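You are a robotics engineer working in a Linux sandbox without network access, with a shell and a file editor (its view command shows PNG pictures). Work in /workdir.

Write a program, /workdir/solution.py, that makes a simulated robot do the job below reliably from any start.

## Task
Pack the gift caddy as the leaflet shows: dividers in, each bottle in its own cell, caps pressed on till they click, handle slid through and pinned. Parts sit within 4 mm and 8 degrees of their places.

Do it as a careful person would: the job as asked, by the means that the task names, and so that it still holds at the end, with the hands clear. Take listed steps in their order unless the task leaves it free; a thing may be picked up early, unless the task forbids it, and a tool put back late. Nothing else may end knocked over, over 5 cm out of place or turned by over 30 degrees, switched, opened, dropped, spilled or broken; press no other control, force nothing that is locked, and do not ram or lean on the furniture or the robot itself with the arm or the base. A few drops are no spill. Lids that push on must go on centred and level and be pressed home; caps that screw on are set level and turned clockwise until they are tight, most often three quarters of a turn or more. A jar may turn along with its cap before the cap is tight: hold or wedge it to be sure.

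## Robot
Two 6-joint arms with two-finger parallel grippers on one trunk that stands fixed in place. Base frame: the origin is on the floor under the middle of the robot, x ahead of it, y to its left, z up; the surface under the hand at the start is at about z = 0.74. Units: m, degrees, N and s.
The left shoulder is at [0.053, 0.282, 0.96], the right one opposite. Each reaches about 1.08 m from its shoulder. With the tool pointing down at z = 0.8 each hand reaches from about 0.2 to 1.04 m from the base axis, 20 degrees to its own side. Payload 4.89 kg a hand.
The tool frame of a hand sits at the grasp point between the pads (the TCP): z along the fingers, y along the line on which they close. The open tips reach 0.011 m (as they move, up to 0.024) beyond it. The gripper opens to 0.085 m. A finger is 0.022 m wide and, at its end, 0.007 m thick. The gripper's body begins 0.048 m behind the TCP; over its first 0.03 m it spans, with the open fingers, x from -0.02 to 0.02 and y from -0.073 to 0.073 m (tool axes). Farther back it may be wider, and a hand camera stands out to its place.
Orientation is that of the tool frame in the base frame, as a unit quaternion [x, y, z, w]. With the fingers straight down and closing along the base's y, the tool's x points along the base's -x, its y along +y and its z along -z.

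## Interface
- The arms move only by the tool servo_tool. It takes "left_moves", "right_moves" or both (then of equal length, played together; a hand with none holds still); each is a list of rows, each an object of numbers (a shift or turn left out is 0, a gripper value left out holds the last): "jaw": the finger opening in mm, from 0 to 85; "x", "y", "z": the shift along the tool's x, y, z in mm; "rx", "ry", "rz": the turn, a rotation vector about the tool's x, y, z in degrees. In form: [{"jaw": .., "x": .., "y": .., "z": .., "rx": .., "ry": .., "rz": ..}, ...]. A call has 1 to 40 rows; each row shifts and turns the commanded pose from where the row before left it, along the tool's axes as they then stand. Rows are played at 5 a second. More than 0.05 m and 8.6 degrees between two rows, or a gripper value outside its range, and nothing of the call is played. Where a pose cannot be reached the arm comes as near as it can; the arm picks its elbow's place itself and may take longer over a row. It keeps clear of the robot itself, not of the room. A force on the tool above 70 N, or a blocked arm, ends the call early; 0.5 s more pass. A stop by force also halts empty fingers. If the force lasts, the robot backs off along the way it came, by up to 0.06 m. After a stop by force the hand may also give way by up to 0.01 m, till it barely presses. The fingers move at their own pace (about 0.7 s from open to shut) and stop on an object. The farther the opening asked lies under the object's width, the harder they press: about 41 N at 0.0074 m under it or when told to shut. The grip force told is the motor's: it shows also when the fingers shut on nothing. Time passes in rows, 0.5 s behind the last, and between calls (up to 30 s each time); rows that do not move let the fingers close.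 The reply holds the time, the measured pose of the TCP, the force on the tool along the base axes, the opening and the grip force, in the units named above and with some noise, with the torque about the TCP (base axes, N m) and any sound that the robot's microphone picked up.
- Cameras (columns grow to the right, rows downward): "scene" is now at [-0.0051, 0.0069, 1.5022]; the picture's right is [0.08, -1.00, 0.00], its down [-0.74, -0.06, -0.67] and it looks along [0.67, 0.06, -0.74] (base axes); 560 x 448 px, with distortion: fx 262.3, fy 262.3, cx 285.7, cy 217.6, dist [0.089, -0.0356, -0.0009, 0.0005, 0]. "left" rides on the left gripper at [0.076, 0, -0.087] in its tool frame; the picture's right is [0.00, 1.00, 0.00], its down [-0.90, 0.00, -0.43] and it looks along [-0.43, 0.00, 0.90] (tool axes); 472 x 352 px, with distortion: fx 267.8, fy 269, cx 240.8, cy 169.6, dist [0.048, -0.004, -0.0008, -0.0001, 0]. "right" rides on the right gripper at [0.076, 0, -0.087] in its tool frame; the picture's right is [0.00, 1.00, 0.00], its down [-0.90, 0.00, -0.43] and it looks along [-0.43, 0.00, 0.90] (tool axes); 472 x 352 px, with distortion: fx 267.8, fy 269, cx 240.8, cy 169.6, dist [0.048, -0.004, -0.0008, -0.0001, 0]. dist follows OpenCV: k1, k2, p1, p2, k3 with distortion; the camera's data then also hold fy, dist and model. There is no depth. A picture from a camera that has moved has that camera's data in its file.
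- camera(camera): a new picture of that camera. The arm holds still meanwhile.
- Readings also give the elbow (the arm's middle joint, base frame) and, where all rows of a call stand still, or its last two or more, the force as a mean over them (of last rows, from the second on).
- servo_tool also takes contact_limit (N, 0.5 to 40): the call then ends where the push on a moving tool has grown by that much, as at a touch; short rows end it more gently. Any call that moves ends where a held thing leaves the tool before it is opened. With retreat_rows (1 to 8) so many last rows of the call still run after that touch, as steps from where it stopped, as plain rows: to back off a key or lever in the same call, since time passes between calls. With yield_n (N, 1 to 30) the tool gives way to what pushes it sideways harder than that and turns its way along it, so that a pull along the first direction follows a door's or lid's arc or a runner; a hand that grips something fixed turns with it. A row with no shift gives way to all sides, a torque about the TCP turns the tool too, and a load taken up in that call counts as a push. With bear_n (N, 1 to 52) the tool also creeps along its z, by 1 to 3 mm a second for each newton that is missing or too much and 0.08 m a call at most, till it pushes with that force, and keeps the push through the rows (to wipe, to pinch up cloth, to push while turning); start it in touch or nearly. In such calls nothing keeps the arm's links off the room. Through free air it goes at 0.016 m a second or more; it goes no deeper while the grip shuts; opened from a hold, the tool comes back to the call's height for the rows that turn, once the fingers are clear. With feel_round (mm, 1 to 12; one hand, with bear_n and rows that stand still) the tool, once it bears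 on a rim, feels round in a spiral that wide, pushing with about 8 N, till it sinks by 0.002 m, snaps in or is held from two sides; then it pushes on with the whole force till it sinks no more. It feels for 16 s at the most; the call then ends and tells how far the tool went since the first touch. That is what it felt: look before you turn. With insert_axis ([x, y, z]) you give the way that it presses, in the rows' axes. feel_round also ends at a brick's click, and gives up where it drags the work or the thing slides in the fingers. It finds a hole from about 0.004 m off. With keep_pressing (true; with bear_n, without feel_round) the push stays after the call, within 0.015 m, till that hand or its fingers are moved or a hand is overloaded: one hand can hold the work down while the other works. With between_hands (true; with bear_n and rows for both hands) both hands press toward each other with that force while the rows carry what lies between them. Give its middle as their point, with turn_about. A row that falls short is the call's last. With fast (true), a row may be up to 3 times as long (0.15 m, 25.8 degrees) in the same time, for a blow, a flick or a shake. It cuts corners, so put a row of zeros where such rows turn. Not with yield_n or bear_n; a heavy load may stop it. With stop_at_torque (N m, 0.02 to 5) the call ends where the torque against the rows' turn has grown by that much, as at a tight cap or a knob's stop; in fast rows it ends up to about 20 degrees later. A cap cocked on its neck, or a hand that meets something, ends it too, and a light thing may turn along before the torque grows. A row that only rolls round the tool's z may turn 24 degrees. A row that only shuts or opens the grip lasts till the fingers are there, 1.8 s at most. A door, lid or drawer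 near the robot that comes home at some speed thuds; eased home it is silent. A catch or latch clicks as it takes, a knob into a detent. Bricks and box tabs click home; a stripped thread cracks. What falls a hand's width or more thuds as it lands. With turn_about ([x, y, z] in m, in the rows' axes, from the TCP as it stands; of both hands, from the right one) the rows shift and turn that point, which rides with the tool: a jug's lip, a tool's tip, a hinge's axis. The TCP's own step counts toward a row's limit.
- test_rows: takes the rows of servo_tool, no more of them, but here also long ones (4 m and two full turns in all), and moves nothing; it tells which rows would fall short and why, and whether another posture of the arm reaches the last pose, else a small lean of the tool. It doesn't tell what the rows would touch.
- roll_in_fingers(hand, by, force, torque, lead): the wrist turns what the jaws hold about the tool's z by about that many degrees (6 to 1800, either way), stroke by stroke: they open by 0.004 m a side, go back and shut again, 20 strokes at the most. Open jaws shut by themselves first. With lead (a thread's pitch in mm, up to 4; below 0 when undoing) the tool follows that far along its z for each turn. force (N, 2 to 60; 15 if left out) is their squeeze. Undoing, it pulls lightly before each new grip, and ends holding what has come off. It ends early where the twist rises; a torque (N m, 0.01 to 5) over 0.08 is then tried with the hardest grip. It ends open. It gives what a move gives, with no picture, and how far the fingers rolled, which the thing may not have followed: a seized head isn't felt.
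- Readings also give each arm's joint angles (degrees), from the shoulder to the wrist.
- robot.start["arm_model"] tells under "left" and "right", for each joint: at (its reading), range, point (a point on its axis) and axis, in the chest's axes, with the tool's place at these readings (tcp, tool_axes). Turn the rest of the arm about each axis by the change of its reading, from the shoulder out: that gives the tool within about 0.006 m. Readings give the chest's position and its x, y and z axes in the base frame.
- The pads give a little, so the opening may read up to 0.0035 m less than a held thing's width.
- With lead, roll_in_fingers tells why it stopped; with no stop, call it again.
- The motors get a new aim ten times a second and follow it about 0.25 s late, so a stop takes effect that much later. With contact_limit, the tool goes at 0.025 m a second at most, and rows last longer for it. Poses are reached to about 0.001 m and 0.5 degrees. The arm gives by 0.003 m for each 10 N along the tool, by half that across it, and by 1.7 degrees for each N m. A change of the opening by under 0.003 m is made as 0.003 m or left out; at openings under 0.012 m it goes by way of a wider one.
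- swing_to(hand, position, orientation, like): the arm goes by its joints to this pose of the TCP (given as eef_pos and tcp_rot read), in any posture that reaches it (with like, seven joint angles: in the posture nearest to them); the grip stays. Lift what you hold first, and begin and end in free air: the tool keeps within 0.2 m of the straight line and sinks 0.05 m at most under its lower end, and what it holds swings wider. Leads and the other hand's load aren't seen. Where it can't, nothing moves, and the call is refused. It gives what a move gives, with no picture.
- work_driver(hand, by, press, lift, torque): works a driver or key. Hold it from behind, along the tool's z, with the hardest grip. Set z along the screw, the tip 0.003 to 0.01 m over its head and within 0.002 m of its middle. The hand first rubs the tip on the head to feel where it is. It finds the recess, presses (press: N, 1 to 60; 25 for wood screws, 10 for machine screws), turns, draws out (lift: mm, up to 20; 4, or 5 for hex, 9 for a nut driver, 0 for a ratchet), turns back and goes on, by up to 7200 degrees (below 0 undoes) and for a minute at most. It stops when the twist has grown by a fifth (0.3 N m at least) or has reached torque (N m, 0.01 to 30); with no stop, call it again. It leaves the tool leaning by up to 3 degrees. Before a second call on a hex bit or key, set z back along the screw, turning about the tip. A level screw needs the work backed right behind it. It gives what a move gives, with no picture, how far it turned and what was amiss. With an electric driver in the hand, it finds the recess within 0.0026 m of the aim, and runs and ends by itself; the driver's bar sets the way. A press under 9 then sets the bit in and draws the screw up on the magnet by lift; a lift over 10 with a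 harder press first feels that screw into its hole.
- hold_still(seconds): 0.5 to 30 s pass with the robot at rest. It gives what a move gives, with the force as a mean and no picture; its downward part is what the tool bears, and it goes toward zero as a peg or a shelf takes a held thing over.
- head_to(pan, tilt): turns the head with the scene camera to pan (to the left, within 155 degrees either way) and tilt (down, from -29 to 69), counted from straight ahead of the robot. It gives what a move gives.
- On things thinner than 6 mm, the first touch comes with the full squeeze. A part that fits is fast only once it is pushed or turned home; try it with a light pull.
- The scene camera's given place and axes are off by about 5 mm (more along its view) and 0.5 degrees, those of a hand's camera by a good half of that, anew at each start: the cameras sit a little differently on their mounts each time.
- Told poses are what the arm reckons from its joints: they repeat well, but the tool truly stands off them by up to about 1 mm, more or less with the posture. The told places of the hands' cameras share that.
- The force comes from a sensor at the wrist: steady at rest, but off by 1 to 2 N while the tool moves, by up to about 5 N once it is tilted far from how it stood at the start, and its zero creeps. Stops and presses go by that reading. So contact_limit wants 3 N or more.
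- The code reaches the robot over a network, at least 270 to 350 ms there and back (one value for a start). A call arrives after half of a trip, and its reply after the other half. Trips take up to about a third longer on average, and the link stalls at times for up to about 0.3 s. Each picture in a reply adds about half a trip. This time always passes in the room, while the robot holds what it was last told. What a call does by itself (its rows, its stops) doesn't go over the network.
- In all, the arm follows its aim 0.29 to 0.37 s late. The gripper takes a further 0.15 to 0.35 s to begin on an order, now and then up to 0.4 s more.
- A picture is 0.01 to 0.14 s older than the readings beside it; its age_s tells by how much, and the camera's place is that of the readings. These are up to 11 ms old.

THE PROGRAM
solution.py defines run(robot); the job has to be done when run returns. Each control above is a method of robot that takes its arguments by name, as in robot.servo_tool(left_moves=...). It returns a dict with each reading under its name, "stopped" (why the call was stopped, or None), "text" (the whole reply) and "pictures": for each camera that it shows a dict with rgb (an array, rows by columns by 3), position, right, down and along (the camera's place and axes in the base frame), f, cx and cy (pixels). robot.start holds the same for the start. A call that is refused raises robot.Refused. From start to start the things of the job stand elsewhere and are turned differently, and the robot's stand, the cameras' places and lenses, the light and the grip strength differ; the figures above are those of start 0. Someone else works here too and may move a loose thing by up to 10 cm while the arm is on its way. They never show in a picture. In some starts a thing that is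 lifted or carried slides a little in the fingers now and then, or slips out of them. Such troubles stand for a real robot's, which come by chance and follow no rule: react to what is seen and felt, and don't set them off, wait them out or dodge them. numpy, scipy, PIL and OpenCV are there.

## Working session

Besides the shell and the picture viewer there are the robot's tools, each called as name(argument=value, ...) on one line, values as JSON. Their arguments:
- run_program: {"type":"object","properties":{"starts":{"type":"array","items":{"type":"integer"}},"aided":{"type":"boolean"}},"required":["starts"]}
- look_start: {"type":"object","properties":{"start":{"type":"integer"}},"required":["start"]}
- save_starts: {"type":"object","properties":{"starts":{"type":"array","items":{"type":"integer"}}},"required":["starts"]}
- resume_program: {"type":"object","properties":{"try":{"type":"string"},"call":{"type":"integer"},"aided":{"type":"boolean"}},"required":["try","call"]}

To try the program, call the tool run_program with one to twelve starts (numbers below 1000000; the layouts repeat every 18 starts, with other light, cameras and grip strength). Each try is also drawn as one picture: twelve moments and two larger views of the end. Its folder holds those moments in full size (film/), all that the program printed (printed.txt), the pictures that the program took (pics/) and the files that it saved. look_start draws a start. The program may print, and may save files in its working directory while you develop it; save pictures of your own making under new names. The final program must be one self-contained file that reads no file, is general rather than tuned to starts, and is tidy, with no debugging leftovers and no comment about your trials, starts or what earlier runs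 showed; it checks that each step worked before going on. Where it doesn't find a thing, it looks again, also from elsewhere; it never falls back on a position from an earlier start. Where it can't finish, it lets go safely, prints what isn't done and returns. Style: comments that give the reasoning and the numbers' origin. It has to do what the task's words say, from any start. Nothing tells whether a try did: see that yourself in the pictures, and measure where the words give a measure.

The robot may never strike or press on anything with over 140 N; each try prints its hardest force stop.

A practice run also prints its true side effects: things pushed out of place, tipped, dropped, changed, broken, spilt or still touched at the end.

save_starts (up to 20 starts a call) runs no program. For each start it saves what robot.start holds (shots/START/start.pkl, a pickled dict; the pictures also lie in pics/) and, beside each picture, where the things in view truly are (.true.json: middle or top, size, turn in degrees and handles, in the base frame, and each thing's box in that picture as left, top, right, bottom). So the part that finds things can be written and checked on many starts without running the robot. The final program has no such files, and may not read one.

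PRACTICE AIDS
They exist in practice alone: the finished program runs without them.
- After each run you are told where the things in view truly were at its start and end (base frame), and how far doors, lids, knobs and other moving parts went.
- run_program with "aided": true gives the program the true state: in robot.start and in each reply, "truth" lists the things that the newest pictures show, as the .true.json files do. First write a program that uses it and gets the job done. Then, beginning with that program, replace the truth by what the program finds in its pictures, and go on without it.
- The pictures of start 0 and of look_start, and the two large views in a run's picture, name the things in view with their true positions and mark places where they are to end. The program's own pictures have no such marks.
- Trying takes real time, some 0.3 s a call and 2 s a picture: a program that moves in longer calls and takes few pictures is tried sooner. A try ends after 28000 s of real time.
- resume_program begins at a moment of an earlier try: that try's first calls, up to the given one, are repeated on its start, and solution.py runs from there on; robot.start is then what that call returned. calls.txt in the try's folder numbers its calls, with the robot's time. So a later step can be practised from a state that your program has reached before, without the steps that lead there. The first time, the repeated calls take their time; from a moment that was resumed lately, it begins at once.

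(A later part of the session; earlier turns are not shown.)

```bash
cd /workdir && cat src/70_workshop.py src/75_planner.py
```

```text
# ---------------------------------------------------------------------------
# Getting about
# ---------------------------------------------------------------------------

class Workshop:
    """Both arms over the scene: looking round, and moving without touching anything."""

    # Poses of the left hand (x, y, z, yaw, lean) from which, with their mirror images
    # for the right one, each spot of the table is seen from several sides.
    OUTLOOKS = ((600, 330, 1100, 0, 20), (600, 330, 1100, 90, 0), (740, 330, 1090, 90, 25),
                (830, 330, 1090, 130, 25), (780, 300, 1090, 0, -5), (700, 330, 1090, -90, 20),
                (620, 300, 1080, -70, -20))
    MIDDLE = 75.0  # y of the middle of the laid table

    def __init__(self, robot):
        self.robot = robot
        self.arms = [Arm(robot, "left"), Arm(robot, "right")]
        self.scene = Scene()
        self.setbacks = 0  # in the present step

    def move_both(self, goals):
        rows = {}
        for arm, goal in zip(self.arms, goals):
            rows[arm.name + "_moves"] = rows_through(arm.pose, line(arm.pose, goal, arm.STRIDE))
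            if not arm.load:
                rows[arm.name + "_moves"][0]["jaw"] = 85.0
        count = max(map(len, rows.values())) + 1
        reply = self.robot.servo_tool(fast=True, **{
            name: moves + [{}] * (count - len(moves)) for name, moves in rows.items()})
        for arm in self.arms:
            arm.read(reply)
        for arm in self.arms:
            arm.check_load()
        if reply["stopped"]:
            raise Failed(f"the hands were stopped: {reply['stopped']}")

    def take_views(self, ahead, outward, twist):
        """Pictures from both hands at the outlooks, which are shifted and turned by so much."""
        shots = [[(arm.pose, self.robot.start["pictures"][arm.name])] if arm.mount is None else []
                 for arm in self.arms]
        for x, y, z, yaw, lean in self.OUTLOOKS:
            self.move_both([shift(x + ahead, self.MIDDLE + arm.side * (y + outward - self.MIDDLE), z)
                            @ pointing_down(arm.side * (yaw + twist), lean) for arm in self.arms])
            for arm, taken in zip(self.arms, shots):
                taken.append((arm.pose, arm.snap()))
        self.move_both([self.parking(arm) for arm in self.arms])
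        views = []
        for arm, taken in zip(self.arms, shots):
            if arm.mount is None:
                arm.calibrate(taken)
            for tool, view in (arm.view(picture) for _, picture in taken):
                if arm.load:
                    view.hands.append((arm.load.kind.shape, tool @ arm.hold))
                views.append(view)
        return views

    def survey(self):
        """Look the table over from above everything on it, and from elsewhere while a part is missing."""
        scene, views = self.scene, []
        for offset in ((0, 0, 0), (-70, 0, -20), (-30, 70, 15)):
            views += self.take_views(*offset)
            survey = Survey(views)
            scene.identify(survey)
            scene.backdrop = survey.backdrop(scene.bodies())
            scene.top = survey.top(scene.bodies())
            note("survey: missing", [part.name for part in scene.missing()])  #dev
            if not scene.missing():
                break

    @staticmethod
    def parking(arm):
        return shift(450, arm.side * 490, 1080) @ pointing_down()

    def other(self, arm):
        return self.arms[1 - self.arms.index(arm)]

    def park(self, arm):
        if max(gap(arm.pose, self.parking(arm))) > 20.0:
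            self.travel(arm, self.parking(arm))

    def make_room(self, arm):
        """Park the other arm; if this one bars its way, this one has to go first."""
        try:
            self.park(self.other(arm))
        except Failed:
            self.park(arm)
            self.park(self.other(arm))

    def comfort(self, arm, poses, jaw, obstacles):
        """The least room, in mm, that the hand and the arm have at these poses.

        A degree of a joint's remaining range counts as one mm.
        """
        least = obstacles.FAR
        for pose in poses:
            least = min(least, obstacles.gap(hand_shape(jaw), pose))
            if least < 0.0:
                return least
            joints = arm.kinematics.posture(pose)
            least = min(least, arm.kinematics.margin(joints))
            if least < 0.0:
                return least
            least = min(least, obstacles.arm_gap(arm.kinematics, joints))
        return least

    def route(self, arm, goal, jaw=None):
        """The legs of the lowest free way up, across and down to `goal`, or None."""
        other = self.other(arm)
        obstacles = self.scene.obstacles(arm.load).add_arm(other, other.pose, other.joints)
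        bodies = [(hand_shape(max(arm.jaw, round(jaw or 0))), np.eye(4))]
        if arm.load:
            bodies.append((arm.load.kind.shape, arm.hold))

        def room(pose):
            return min(obstacles.gap(shape, pose @ local) for shape, local in bodies)

        def via(pose, height):
            """Above `pose`, and nearer to the shoulder if that is out of reach."""
            lowest = min(place(pose @ local, shape.corners)[:, 2].min() for shape, local in bodies)
            pose = raised(pose, max(TABLE + height - lowest, 0.0))
            for _ in range(8):
                joints = arm.kinematics.posture(pose)
                if joints is not None and joints[2] > 15.0:
                    break
                pose = shift(*(25.0 * unit(arm.kinematics.points[0] - pose[:3, 3])[:2])) @ pose
            return pose

        def room_along(legs):
            """Least room on the way; straight up or down, that of the end will do."""
            least, joints = obstacles.FAR, arm.joints
            for leg, allowance in zip(legs, (18.0 - room(arm.pose), 0.0, 0.0, 18.0 - room(goal))):
                for pose in leg:
                    joints = arm.kinematics.solve(pose, joints)
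                    if arm.kinematics.margin(joints) < -3.0:
                        return -90.0
                    # The arm is drawn amply, so what passed in planning may pass here.
                    least = min(least, room(pose) + max(allowance, 0.0),
                                obstacles.arm_gap(arm.kinematics, joints) + 5.0)
                    if least < 0.0:
                        return least
            return least

        # Someone may have moved a thing, so long ways pass over the caddy's height anyway.
        near = np.linalg.norm((goal - arm.pose)[:2, 3]) < 40.0
        best = (-90.0, None)
        # Detours lead round the other arm, or back from the leaflet to where a long load can turn.
        detours = (shift(), shift(y=arm.side * 200.0), shift(x=-200.0))
        for detour, height, long_way in itertools.product(detours, (0, 185, 230, 320)[not near:], (False, True)):
            stops = [arm.pose, via(arm.pose, height), via(detour @ arm.pose, height), via(goal, height), goal]
            ways = list(zip(stops, stops[1:], (False, False, long_way, False)))
            least = room_along([line(a, b, 20.0, turned) for a, b, turned in ways])
            best = max(best, (least, ways), key=lambda option: option[0])
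            if least > 15.0:
                break
        note("  travel", arm.name, goal[:3, 3], "room", round(best[0]), "h", height, long_way, detour[:2, 3])  #dev
        if best[0] < 4.0:
            return None
        return [line(a, b, arm.STRIDE, turned) for a, b, turned in best[1]
                if turned or max(gap(a, b)) > 0.01] or [[goal]]

    def travel(self, arm, goal, jaw=None):
        legs = self.route(arm, goal, jaw)
        if legs is None:
            raise Failed(f"the {arm.name} arm has no free way")
        arm.follow(legs, jaw)


# ---------------------------------------------------------------------------
# Choosing hands, grips and places
# ---------------------------------------------------------------------------

class Planner(Workshop):

    HOVER = 60.0   # from this far above a grip the camera has the part in its middle
    OPENING = 16.0  # the jaws come down this much wider than the part

    def nearest_arms(self, pose):
        return sorted((arm for arm in self.arms if not arm.load),
                      key=lambda arm: -arm.side * (pose[1, 3] - self.MIDDLE))

    def best_pick(self, arm, part, pose, grip, obstacles):
        """Of the sides from which a part at `pose` can be taken, the roomiest: (room, its pose)."""
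        best, jaw = (-90.0, None), round(grip.width + self.OPENING)
        for twin in part.kind.twins:
            tool = pose @ twin @ grip.pose
            # The jaws close within 8 degrees of level, and the fingers lean 50 at most.
            handy = abs(tool[2, 1]) < 0.14 and tool[2, 2] < -0.65
            if handy and place(tool, hand_shape(jaw).corners)[:, 2].min() > TABLE:
                room = self.comfort(arm, [tool, raised(tool, self.HOVER)], jaw, obstacles)
                # Of equally roomy ones, that with the camera toward the robot turns the wrist least.
                best = max(best, (min(room, 20.0) - tool[0, 0], pose @ twin), key=lambda option: option[0])
        return best

    def best_seat(self, arm, part, grip, obstacles):
        """Of the ways round that a part may go in, the one with most room: (room, seat)."""
        best = (-90.0, None)
        for twin in part.kind.twins:
            poses = [pose @ grip.pose for pose in part.way_in(part.seat @ twin)[::-1]]
            if poses[0][2, 2] < -0.5:
                room = self.comfort(arm, poses, round(grip.width + part.kind.play), obstacles)
                best = max(best, (room, part.seat @ twin), key=lambda option: option[0])
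        return best

    def roomiest_seat(self, part):
        """(room, seat, arm, grip) for the best way to put a part in, wherever it comes from."""
        obstacles = self.scene.obstacles(part)
        return max((self.best_seat(arm, part, grip, obstacles) + (arm, grip)
                    for arm in self.arms for grip in part.kind.grips), key=lambda way: way[0])

    def plan(self, part, pose, room=2.0):
        """(arm, grip, pose, seat) with which a part at `pose` can be taken, with `room`, and packed; or None."""
        obstacles = self.scene.obstacles(part)
        most, best = 2.0, None
        for arm, grip in itertools.product(self.nearest_arms(pose), part.kind.grips):
            taking, turned = self.best_pick(arm, part, pose, grip, obstacles)
            if taking > max(most, room):
                seating, seat = self.best_seat(arm, part, grip, obstacles)
                if min(taking, seating) > most:
                    most, best = min(taking, seating) + 0.5, (arm, grip, turned, seat)
                if most > 7.0:
                    break
        note("plan", part.name, round(most, 1), best and best[0].name)  #dev
        return best

    def lookouts(self, arm, part, grip):
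        """Poses from which the other hand sees this one put a part in from the side, the best first."""
        watcher = self.other(arm)
        way = part.way_in(part.seat)
        gate = way[len(part.kind.way) - 1]
        tools = [pose @ grip.pose for pose in (gate, way[-1], way[0])]
        obstacles = self.scene.obstacles(part)
        for tool in tools:
            joints = arm.kinematics.posture(tool)
            obstacles.add_arm(arm, tool, arm.joints if joints is None else joints)
        edges = place(gate, part.kind.shape.edges[:, 0])
        edges = edges[:: len(edges) // 60]
        target = (edges.mean(0) + place(self.scene.caddy.pose, (0, 0, 110))) / 2.0
        screens = self.scene.bodies(part) + [(hand_shape(arm.jaw), tools[0])]
        options = []
        for yaw, dip, distance in itertools.product(range(0, 360, 15), (25, 40), (280, 340, 400)):
            # The camera looks 25 degrees across its own tool.
            pose = pointing_down(yaw, dip - 65.0)
            camera = pose @ watcher.mount
            eye = target - distance * camera[:3, 2]
            pose[:3, 3] = eye - camera[:3, 3]
            across = abs(unit(edges.mean(0) - eye) @ tools[0][:3, 1])
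            if across > 0.35:
                hidden = np.any([shape.hides(place(inverse(at), eye), place(inverse(at), edges), 1.0)
                                 for shape, at in screens], axis=0)
                options.append((across * (1.0 - hidden.mean()) * 280.0 / distance, pose))
        for worth, pose in sorted(options, key=lambda option: -option[0]):
            # The setback may have been that the arms were in each other's way.
            if worth > 0.2 and self.comfort(watcher, [pose], 85, obstacles) > (35.0 if self.setbacks else 22.0):
                note("lookout", round(worth, 2))  #dev
                yield pose

    def serves(self, station, moved, spare=10.0):
        """Whether the rest of the job can be done with the caddy there and these parts moved."""
        scene = self.scene
        # Both arms bring bottles, so both must reach all cells with some range to spare.
        for arm, x in itertools.product(self.arms, (-GABLE_IN, GABLE_IN)):
            over = station @ shift(x, 0, 260.0) @ turn(z=-heading(station)) @ pointing_down()
            if arm.kinematics.margin(arm.kinematics.posture(over)) < spare:
                return False
        with scene.supposing({scene.caddy: station, **moved}):
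            for part in [scene.pin, scene.handle] + scene.dividers[::-1]:
                # Only the dividers go in while the bottles still stand about.
                gone = scene.dividers if part in scene.dividers else scene.dividers + scene.bottles + scene.caps
                # The room between the gables is the same everywhere; all else needs some to spare.
                obstacles = scene.obstacles(part, scene.caddy, *gone)
                with scene.supposing({scene.handle: station @ scene.handle.seat}):
                    if not part.done and self.best_seat(self.arms[0], part, part.kind.grips[0], obstacles)[0] < spare:
                        return False
        return True

    def carriers(self, part):
        """A function that tells how a part can be carried to a goal: (arm, grip, from, to) or None."""
        obstacles = self.scene.obstacles(part)
        picks = [(arm, grip) + self.best_pick(arm, part, part.pose, grip, obstacles)
                 for grip in part.kind.spare or part.kind.grips for arm in self.nearest_arms(part.pose)]
        picks = sorted((pick for pick in picks if pick[2] > 3.0), key=lambda pick: -min(pick[2], 12.0))
        if not picks:
            raise Failed(f"no hand can take the {part.name} where it is")

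        def carrier(goal):
            around = self.scene.obstacles(part)
            for arm, grip, _, pose in picks:
                room, turned = self.best_pick(arm, part, goal, grip, around)
                if room > 6.0:
                    return arm, grip, pose, turned
            return None

        return carrier

    def choose_station(self):
        """A good place for the caddy, and the parts that stand in its way there."""
        scene = self.scene
        carrier = self.carriers(scene.caddy)
        movable = [part for part in scene.bottles + scene.caps + [scene.pin]
                   if part.pose is not None and part.holder is None]
        shoulders = np.array([arm.kinematics.points[0, :2] for arm in self.arms])

        def trouble(x, y, yaw):
            """Handiest is the middle of the table, within 800 mm of both shoulders, the label toward them."""
            stretch = max(np.hypot(*(shoulders - (x, y)).T).max() - 800.0, 0.0)
            return math.hypot(x - 660, y - self.MIDDLE) + 0.5 * abs(wrap(yaw + 90)) + 30.0 * stretch

        for station in scene.free_places(scene.caddy, np.eye(4), trouble, movable):
            in_the_way = {part: None for part in movable if apart((CADDY, station), part.body) < 18.0}
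            if self.serves(station, in_the_way):
                with scene.supposing(in_the_way):
                    if carrier(station):
                        return station, in_the_way
        raise Failed("there is no room to work round the caddy")
```

```bash
cd /workdir && cat src/60_scene.py src/40_survey.py src/50_hands.py
```

```text
# ---------------------------------------------------------------------------
# What is known about the table
# ---------------------------------------------------------------------------

class Scene:
    """The parts in the leaflet's order, where they are, and what else is in the way."""

    def __init__(self):
        self.caddy = Part("caddy", CADDY_KIND)
        self.rack = Part("rack", RACK_KIND)
        self.dividers = [Part("long divider", LONG_KIND, self.caddy, shift(z=FLOOR))] + [
            Part("short divider", SHORT_KIND, self.caddy, shift(x, 0, FLOOR) @ turn(z=90)) for x in (-23, 23)]
        self.bottles = [Part(name + " bottle", BOTTLE_KIND, self.caddy, shift(*cell, FLOOR))
                        for name, cell in CELLS.items()]
        self.caps = [Part("cap", CAP_KIND, bottle, shift(z=BOTTLE_HEIGHT - 17.0)) for bottle in self.bottles]
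        self.handle = Part("handle", HANDLE_KIND, self.caddy, shift(-1, 0, HOLE))
        self.pin = Part("pin", PIN_KIND, self.handle, shift(PIN_HOLE, 0, 12) @ turn(y=90))
        self.parts = [self.caddy, self.rack] + self.dividers + self.bottles + self.caps + [self.handle, self.pin]
        self.backdrop = np.zeros((0, 3))
        self.top = None

    def bodies(self, *ignored):
        """The (shape, pose) of each known part, but for these and what they carry."""
        return [part.body for part in self.parts
                if part.pose is not None and not any(map(part.rides_on, ignored))]

    def missing(self):
        return [part for part in self.parts if part.pose is None]

    def obstacles(self, *ignored):
        return Obstacles(np.concatenate(
            [self.backdrop] + [place(pose, shape.skin) for shape, pose in self.bodies(*ignored)]))

    @contextlib.contextmanager
    def supposing(self, poses):
        """For planning: let these parts stand at other poses (None: gone) for a while."""
        before = [(part.holder, part.local) for part in poses]
        for part, pose in poses.items():
            part.put(None, pose)
        try:
            yield
        finally:
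            for part, (holder, local) in zip(poses, before):
                part.holder, part.local = holder, local

    def room_map(self, *ignored):
        """For each cell of the table, how far it is to the nearest thing or edge."""
        free = self.top.copy()
        for shape, pose in self.bodies(*ignored):
            free[Survey.footprint(shape, pose)] = False
        return ndimage.distance_transform_edt(np.pad(free, 1))[1:-1, 1:-1] * Survey.CELL

    def free_places(self, part, rest, trouble, movable=()):
        """Poses for a part to lie as `rest`, best first: little `trouble` (in mm), much room.

        Places from which `movable` parts must first be cleared come later.
        """
        room, cleared = self.room_map(part), self.room_map(part, *movable)
        plan = np.unique(np.round(place(rest, part.kind.shape.skin)[:, :2] / 10.0), axis=0) * 10.0
        spots = np.array(box(range(460, 881, 15), range(-330, 481, 15), (0,)))[:, :2]
        found = []
        for yaw in range(-180, 180, 15) if part.kind.has_heading(rest) else [0]:
            cells = Survey.cells(spots[:, None] + plan @ turn(z=yaw)[:2, :2].T)
            cells = tuple(np.moveaxis(np.clip(cells, 0, np.array(Survey.SIZE) - 1), -1, 0))
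            crowding = 45.0 - np.minimum(room[cells], 45.0)
            costs = 8.0 * crowding.max(1) + 30.0 * crowding.mean(1)
            found += [(cost + trouble(x, y, yaw), x, y, yaw)
                      for (x, y), cost, margin in zip(spots, costs, cleared[cells].min(1)) if margin > 18.0]
        for _, x, y, yaw in sorted(found):
            yield on_table(x, y, yaw) @ rest

    def fit(self, part, views, slack, frame=None, pose=None):
        """Lay a part onto its edges, beginning at `pose` or where it is believed to be."""
        with self.supposing({part: part.pose if pose is None else pose}):
            others = [other.body for other in self.parts if other is not part and other.pose is not None]
            fit = Fit(*part.body, views, slack, others, frame)
            show(part, fit)  #dev
        return fit

    def fit_on_table(self, part, views, slack, pose=None):
        """Fit a part that can only have slid and turned on what it stands on."""
        pose = part.pose if pose is None else pose
        # The same slack at the ends of a long part means less of a turn.
        yaw = min(np.degrees(slack / np.abs(part.kind.shape.bounds[:, :2]).max()), 12.0) * part.kind.has_heading(pose)
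        return self.fit(part, views, (slack, slack, 0, 0, 0, yaw), shift(*pose[:3, 3]), pose)

    def fit_in_seat(self, part, views):
        """Fit a part in its place, where it may stand proud.

        Given much slack, a single picture lets it drift along the line of sight,
        so the farther fit has to be plainly better.
        """
        seat, reach = part.base.pose @ part.seat, (part.kind.enough / 2.0 + 2.0) * part.kind.inward
        near = self.fit(part, views, (2, 2, 2, 0, 0, 0), pose=seat)
        far = self.fit(part, views, np.r_[2.0 + np.abs(reach), 0, 0, 0], pose=seat @ shift(*-reach))
        return far if far.share > near.share + 0.2 / len(views) ** 2 else near

    def spot(self, survey, part, count=1, rest=None):
        """Up to `count` places where such a part lies, carved out and then checked by its edges."""
        shape, found = part.kind.shape, []
        rest = part.kind.rest if rest is None else rest
        turns, small = part.kind.has_heading(rest), part.kind in (CAP_KIND, HANDLE_KIND, PIN_KIND)
        candidates = survey.candidates(shape, rest, range(0, 360, 6) if turns else [0], self.bodies(), small)
        # Carving does not tell a thing's ends apart, and the short pin's heading only roughly.
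        yaws = (0, 20, -20, 180, 160, 200) if part.kind is PIN_KIND else (0, 180)[:1 + turns]
        for number, (score, pose) in enumerate(candidates[:count + 24]):
            if len(found) >= count and number >= count + 3:
                break
            views = survey.best_views(pose @ rest, self.bodies())
            fit = max((self.fit_on_table(part, views, 9.0, pose @ turn(z=yaw) @ rest) for yaw in yaws),
                      key=lambda fit: fit.share)
            note("  spot", part.name, round(score, 2), round(fit.share, 2), fit.count, fit.pose[:2, 3])  #dev
            # Clutter finds up to 0.65 of the edges and carves poorly; the part itself finds 0.7 and more.
            worth = fit.share + score / 4.0
            if worth > 0.8 and all(apart((shape, other), (shape, fit.pose)) > 0.0 for _, other in found):
                found.append((worth, fit.pose))
        return [pose for _, pose in sorted(found, key=lambda find: -find[0])[:count]]

    def identify(self, survey):
        """Forget the parts that are no longer where they were, and search for all that are missing."""
        for part in self.parts:
            if part.holder is self.rack:
                part.put(None, None)
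            elif part.holder is None and part.pose is not None:
                fit = self.fit_on_table(part, survey.best_views(part.pose, self.bodies(part)), 4.0)
                part.pose = fit.pose if fit.share > 0.6 else None
        if self.caddy.pose is None:
            for pose in self.spot(survey, self.caddy):
                front = label_in_front(pose, survey.views, self.bodies())
                if front is not None:
                    self.caddy.pose = pose if front else pose @ turn(z=180.0)
        self.read_rack(survey)
        # A part that got lost on its way in may have dropped into its place.
        for part in self.missing():
            if part.tried and part.base.pose is not None:
                seat = part.base.pose @ part.seat
                fit = self.fit_in_seat(part, nearest_views(survey.views, seat, 8))
                # In the caddy's shade the long divider has a green value of 25, the bare wood one of 75.
                if (stands_dark(LONG_DIVIDER, seat, survey.views, 50.0, self.bodies()) if part.kind is LONG_KIND
                        else fit.share > 0.62):
                    part.put(part.base, fit.pose)
        self.find_bottles(survey, BOTTLE_KIND.rest)
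        for kind in (HANDLE_KIND, CAP_KIND, PIN_KIND):
            lost = [part for part in self.parts if part.kind is kind and part.local is None]
            if lost:
                for part, pose in zip(lost, self.spot(survey, lost[0], len(lost))):
                    part.pose = pose
        self.find_bottles(survey, BOTTLE_LYING)

    def read_rack(self, survey):
        """The dividers stand in the rack 35 mm apart and 6 mm up."""
        if self.rack.pose is None:
            self.rack.pose = next(iter(self.spot(survey, self.rack)), None)
        if self.rack.pose is not None:
            slots = [self.rack.pose @ shift(0, y, 6) for y in (35, 0, -35)]
            # If only one short divider is there, it is the one whose turn has not yet come.
            for divider in self.dividers[:1] + self.dividers[:0:-1]:
                for number, slot in enumerate(slots):
                    # Its dark wood has a green value of 50, the rack and the table one of 130 and more.
                    if divider.local is None and stands_dark(divider.kind.shape, slot, survey.views, 90.0):
                        divider.put(self.rack, slots.pop(number))

    def find_bottles(self, survey, rest):
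        lost = [bottle for bottle in self.bottles if bottle.local is None]
        if lost:
            poses = self.spot(survey, lost[0], len(lost), rest)
            wanted = [self.bottles.index(bottle) for bottle in lost]
            votes = np.array([label_votes(pose, survey.views, self.bodies() + [
                (BOTTLE, other) for other in poses if other is not pose]) for pose in poses]).reshape(-1, 6)
            note(votes.round(2).tolist())  #dev
            # A label's own colour gets 0.3 and more, any other 0.05 at most.
            for row, column in zip(*linear_sum_assignment(-votes[:, wanted])):
                if votes[row, wanted[column]] > 0.15:
                    lost[column].pose = poses[row]


class Obstacles:
    """Points on the things that a hand, its load and its arm must keep clear of."""

    FAR = 40.0          # larger gaps are not told apart
    ARM_RADIUS = 60.0
    GUARD = 130.0       # the robot itself stops an arm's middle line about this far from the other's
    TRUNK = 260.0       # and a wrist about this far from the trunk's axis

    def __init__(self, points):
        self.points, self.spines = points, []

    def add_arm(self, arm, pose, joints):
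        """Count the other arm in, standing so."""
        links, hand = arm.kinematics.spine(joints)
        ball = self.ARM_RADIUS * unit(np.array(box(*[(-1, 0, 1)] * 3), float))
        skins = [place(pose, hand_shape(arm.jaw).skin[::3]), (links[:, None] + ball).reshape(-1, 3)]
        if arm.load:
            skins.append(place(pose @ arm.hold, arm.load.kind.shape.skin))
        self.points = np.concatenate([self.points] + skins)
        self.spines.append((links, hand))
        return self

    def gap(self, shape, pose):
        corners = place(pose, shape.bounds)
        near = self.within(corners, self.FAR)
        local = place(inverse(pose), near)
        close = (local > shape.bounds[0] - self.FAR) & (local < shape.bounds[-1] + self.FAR)
        return shape.distance(local[close.all(1)]).min(initial=self.FAR)

    def within(self, points, reach):
        return self.points[((self.points > points.min(0) - reach) & (self.points < points.max(0) + reach)).all(1)]

    def arm_gap(self, kinematics, joints):
        links, hand = kinematics.spine(joints)
        reach = self.ARM_RADIUS + self.FAR
        gaps = [cdist(links, self.within(links, reach)).min(initial=reach) - self.ARM_RADIUS,
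                links[:, 2].min() - TABLE - self.ARM_RADIUS, np.hypot(*links[-8:, :2].T).min() - self.TRUNK]
        for other_links, other_hand in self.spines:
            gaps += [cdist(np.r_[links, hand], other_links).min() - self.GUARD,
                     cdist(links, other_hand).min() - self.GUARD]
        return min(gaps)

# ---------------------------------------------------------------------------
# Finding the things on the table
# ---------------------------------------------------------------------------

def nearest_views(views, pose, count):
    return sorted(views, key=lambda view: np.linalg.norm(view.eye - pose[:3, 3]))[:count]


class Survey:
    """What stands on the table, carved out of several views.

    A spot is empty if the bare table is seen through it from somewhere.  What no
    view carves away is solid, or was not seen.
    """

    CELL = 3.0
    CORNER = np.array([330.0, -540.0])  # the mapped patch covers what the hands can reach
    SIZE = (280, 430)
    LEVELS = (3.0, 9.0, 45.0, 82.0, 110.0, 160.0)  # foot, small parts, label, shoulder, neck, gable

    def __init__(self, views):
        self.views = views
        self.spots = self.CORNER + self.CELL * np.moveaxis(np.indices(self.SIZE), 0, -1)
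        self.solid = {}
        # Glints and the rims of the blue label have the table's colour too, but in
        # thin streaks.  They are wiped out, or they would bore through the bottles.
        bares = [cv2.erode(cv2.morphologyEx(view.table * view.clear, cv2.MORPH_OPEN, np.ones((5, 5))),
                           np.ones((2, 2))) for view in views]
        for level in self.LEVELS:
            points = np.dstack([self.spots, np.full(self.SIZE, TABLE + level)])
            empty = np.zeros(self.SIZE, np.float32)
            for view, bare in zip(views, bares):
                pixels = view.project(points)
                empty += sample(bare, pixels + 0.5) * view.covers(pixels)
            self.solid[level] = ramp(empty, min(1.6, 0.4 * len(views)), 0.3).astype(np.float32)

    def best_views(self, pose, others):
        """The five nearest views in which nothing hides this place."""
        return nearest_views([view for view in self.views if view.sees(pose[None, :3, 3], others)[0]], pose, 5)

    @classmethod
    def cells(cls, points):
        return np.rint((points[..., :2] - cls.CORNER) / cls.CELL).astype(np.int32)

    @classmethod
    def footprint(cls, shape, pose, margin=0.0):
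        """The cells under a shape, and within `margin` of them."""
        outline = cv2.convexHull(cls.cells(place(pose, shape.corners))[:, ::-1].copy())
        mask = cv2.fillConvexPoly(np.zeros(cls.SIZE, np.uint8), outline, 1)
        return cv2.dilate(mask, np.ones((3, 3)), iterations=round(margin / cls.CELL)) > 0

    def known(self, taken, margin):
        """The cells under the things that are known, and within `margin` of them."""
        return np.any([np.zeros(self.SIZE, bool)] + [self.footprint(*body, margin) for body in taken], axis=0)

    def top(self, taken):
        """The cells that are table top: seen bare, or under or just behind a known thing."""
        bare = (self.solid[self.LEVELS[0]] < 0.5) | self.known(taken, 9.0)
        return ndimage.binary_fill_holes(ndimage.binary_opening(bare, iterations=3))

    def candidates(self, shape, rest, yaws, taken, small):
        """(score, place) for a shape lying as `rest`, the likeliest first: solid inside, empty round it."""
        corners = place(rest, shape.corners)
        half = int(np.hypot(*corners[:, :2].T).max() / self.CELL) + 6
        patch = self.CELL * (np.moveaxis(np.indices((2 * half + 1,) * 2), 0, -1) - half)
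        # A known thing, with the shade at its foot, counts neither for nor against.
        unknown, masks = ~self.known(taken, 9.0), []
        for level in self.LEVELS:
            points = np.dstack([patch, np.full(patch.shape[:2], level)]).reshape(-1, 3)
            distance = shape.distance(place(inverse(rest), points)).reshape(patch.shape[:2])
            inside = ndimage.binary_fill_holes(distance < 0.0)
            if inside.any():
                ring = ~inside & (distance > 3.0) & (distance < 12.0)
                masks.append((self.solid[level] * unknown, np.float32(inside / inside.sum() - ring / ring.sum())))
        best, best_yaw = np.full(self.SIZE, -1.0), np.zeros(self.SIZE)
        for yaw in yaws:
            spin = cv2.getRotationMatrix2D((half, half), yaw, 1.0)
            score = np.mean([cv2.filter2D(solid, -1, cv2.warpAffine(kernel, spin, kernel.shape))
                             for solid, kernel in masks], axis=0)
            best_yaw[score > best] = yaw
            best = np.maximum(best, score)
        # The leaflet's print has edges enough to pass for any small part.
        barred = self.known(taken, 3.0) | (small & next(self.bulk(taken)))
        # Near the patch's border, the ring round a place is not all there to be judged.
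        barred |= np.pad(np.zeros(np.subtract(self.SIZE, 20), bool), 10, constant_values=True)
        peaks = np.argwhere((best == ndimage.maximum_filter(best, 7)) & (best > 0.15) & ~barred)
        return [(best[cell], on_table(*self.spots[cell], best_yaw[cell]))
                for cell in sorted(map(tuple, peaks), key=lambda cell: -best[cell])]

    def bulk(self, taken):
        """Level by level, the cells of the large things at the back of the table: leaflet, carton, board."""
        solid = (self.solid[self.LEVELS[0]] > 0.5) & (self.spots[..., 0] > 750.0) & ~self.known(taken, 12.0)
        # What stays unseen behind a bottle is narrower than 70 mm.
        disc = cv2.getStructuringElement(cv2.MORPH_ELLIPSE, (23, 23))
        for level in self.LEVELS[1:]:
            solid = cv2.morphologyEx(np.uint8(solid & (self.solid[level] > 0.5)), cv2.MORPH_OPEN, disc) > 0
            yield solid

    def backdrop(self, taken):
        """Points on those large things."""
        points, below = [np.zeros((0, 3))], 0.0
        for solid, top in zip(self.bulk(taken), self.LEVELS[2:] + (310.0,)):
            rim = self.spots[solid & ~ndimage.binary_erosion(solid, border_value=1)][::3]
            points += [np.c_[rim, np.full(len(rim), TABLE + z)] for z in np.arange(below, top, 12.0)]
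            below = top
        return np.concatenate(points)


# ---------------------------------------------------------------------------
# The hands
# ---------------------------------------------------------------------------

class Arm:
    """One arm with its hand and camera."""

    STRIDE = 60.0  # mm a row through free air

    def __init__(self, robot, name):
        self.robot, self.name = robot, name
        self.side = 1.0 if name == "left" else -1.0
        self.kinematics = Kinematics(robot.start, name)
        self.load = None  # the part in the fingers
        self.grip = None  # how it was taken
        self.clicked = False
        self.told_mount = self.mount = self.gains = None
        self.read(robot.start)

    def read(self, reply):
        self.pose = shift(*np.multiply(reply[self.name + "_eef_pos"], 1000.0))
        self.pose[:3, :3] = Rotation.from_quat(reply[self.name + "_tcp_rot"]).as_matrix()
        self.joints = np.array(reply[self.name + "_joint angles"])[self.kinematics.used]
        self.width = reply[self.name + "_grip_width"] * 1000.0
        self.force = np.array(reply[self.name + "_wrist_force"])
        self.clicked |= any(sound in str(reply.get("heard")) for sound in ("snap", "click"))

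    @property
    def hold(self):
        """The load's pose in the tool frame."""
        return self.load.local

    def check_load(self):
        if self.load and self.width < 0.5 * self.grip.width:
            part, self.load = self.load, None
            part.put(None, None)
            raise Failed(f"the {part.name} slipped out of the fingers")

    def play(self, poses, jaw=None, **options):
        """Run through these poses; tells why the call was stopped, or None.

        The rows count from the measured pose, so errors do not add up.
        """
        rows = rows_through(self.pose, poses)
        if jaw is not None:
            rows[0]["jaw"] = float(np.clip(jaw, 0.0, 85.0))
        for first in range(0, len(rows), 40):
            reply = self.robot.servo_tool(**{self.name + "_moves": rows[first:first + 40]}, **options)
            self.read(reply)
            note("   stop", self.name, reply["stopped"][:75], self.force) if reply["stopped"] else 0  #dev
            self.check_load()
            if reply["stopped"]:
                return reply["stopped"]
            if "out of reach" in reply["text"] and gap(self.pose, poses[:first + 40][-1])[0] > 5.0:
                raise Failed(f"the {self.name} arm fell short")
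        return None

    def move(self, *goals, jaw=None):
        """Go straight from goal to goal, where nothing should be in the way."""
        legs = [line(a, b, 40.0) for a, b in zip((self.pose,) + goals, goals)]
        self.follow(legs, jaw)

    def follow(self, legs, jaw=None):
        # A row at rest after each leg keeps the arm from cutting the corner.
        stopped = self.play([pose for leg in legs for pose in leg + leg[-1:]], jaw, fast=True)
        if stopped:
            raise Failed(f"the {self.name} hand was stopped: {stopped}")

    def feel(self, goals, limit, step=5.0):
        """Go slowly through these goals; tells whether the push grew by `limit` on the way."""
        legs = [line(a, b, step) for a, b in zip([self.pose] + goals, goals)]
        return bool(self.play([pose for leg in legs for pose in leg], contact_limit=limit))

    def set_jaw(self, jaw):
        self.play([self.pose], jaw)

    def snap(self):
        return self.robot.camera(camera=self.name)["pictures"][self.name]

    def calibrate(self, shots):
        """Learn the camera's mount and colours from (tool pose, picture) pairs, jaws open."""
        pictures = [picture for _, picture in shots]
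        self.told_mount = mean_pose([inverse(pose) @ told_pose(picture) for pose, picture in shots])
        self.mount = find_mount(pictures, self.told_mount)
        self.gains = white_balance([View(picture, told_pose(picture)) for picture in pictures])

    def view(self, picture):
        # The picture tells the tool's attitude with more digits than the readings.
        tool = told_pose(picture) @ inverse(self.told_mount)
        return tool, View(picture, tool @ self.mount, self.gains, [(finger_shape(self.jaw), tool)])

    def look(self):
        self.pose, view = self.view(self.snap())
        return view

    @property
    def jaw(self):
        return min(max(round(self.width), 0), 85)
```

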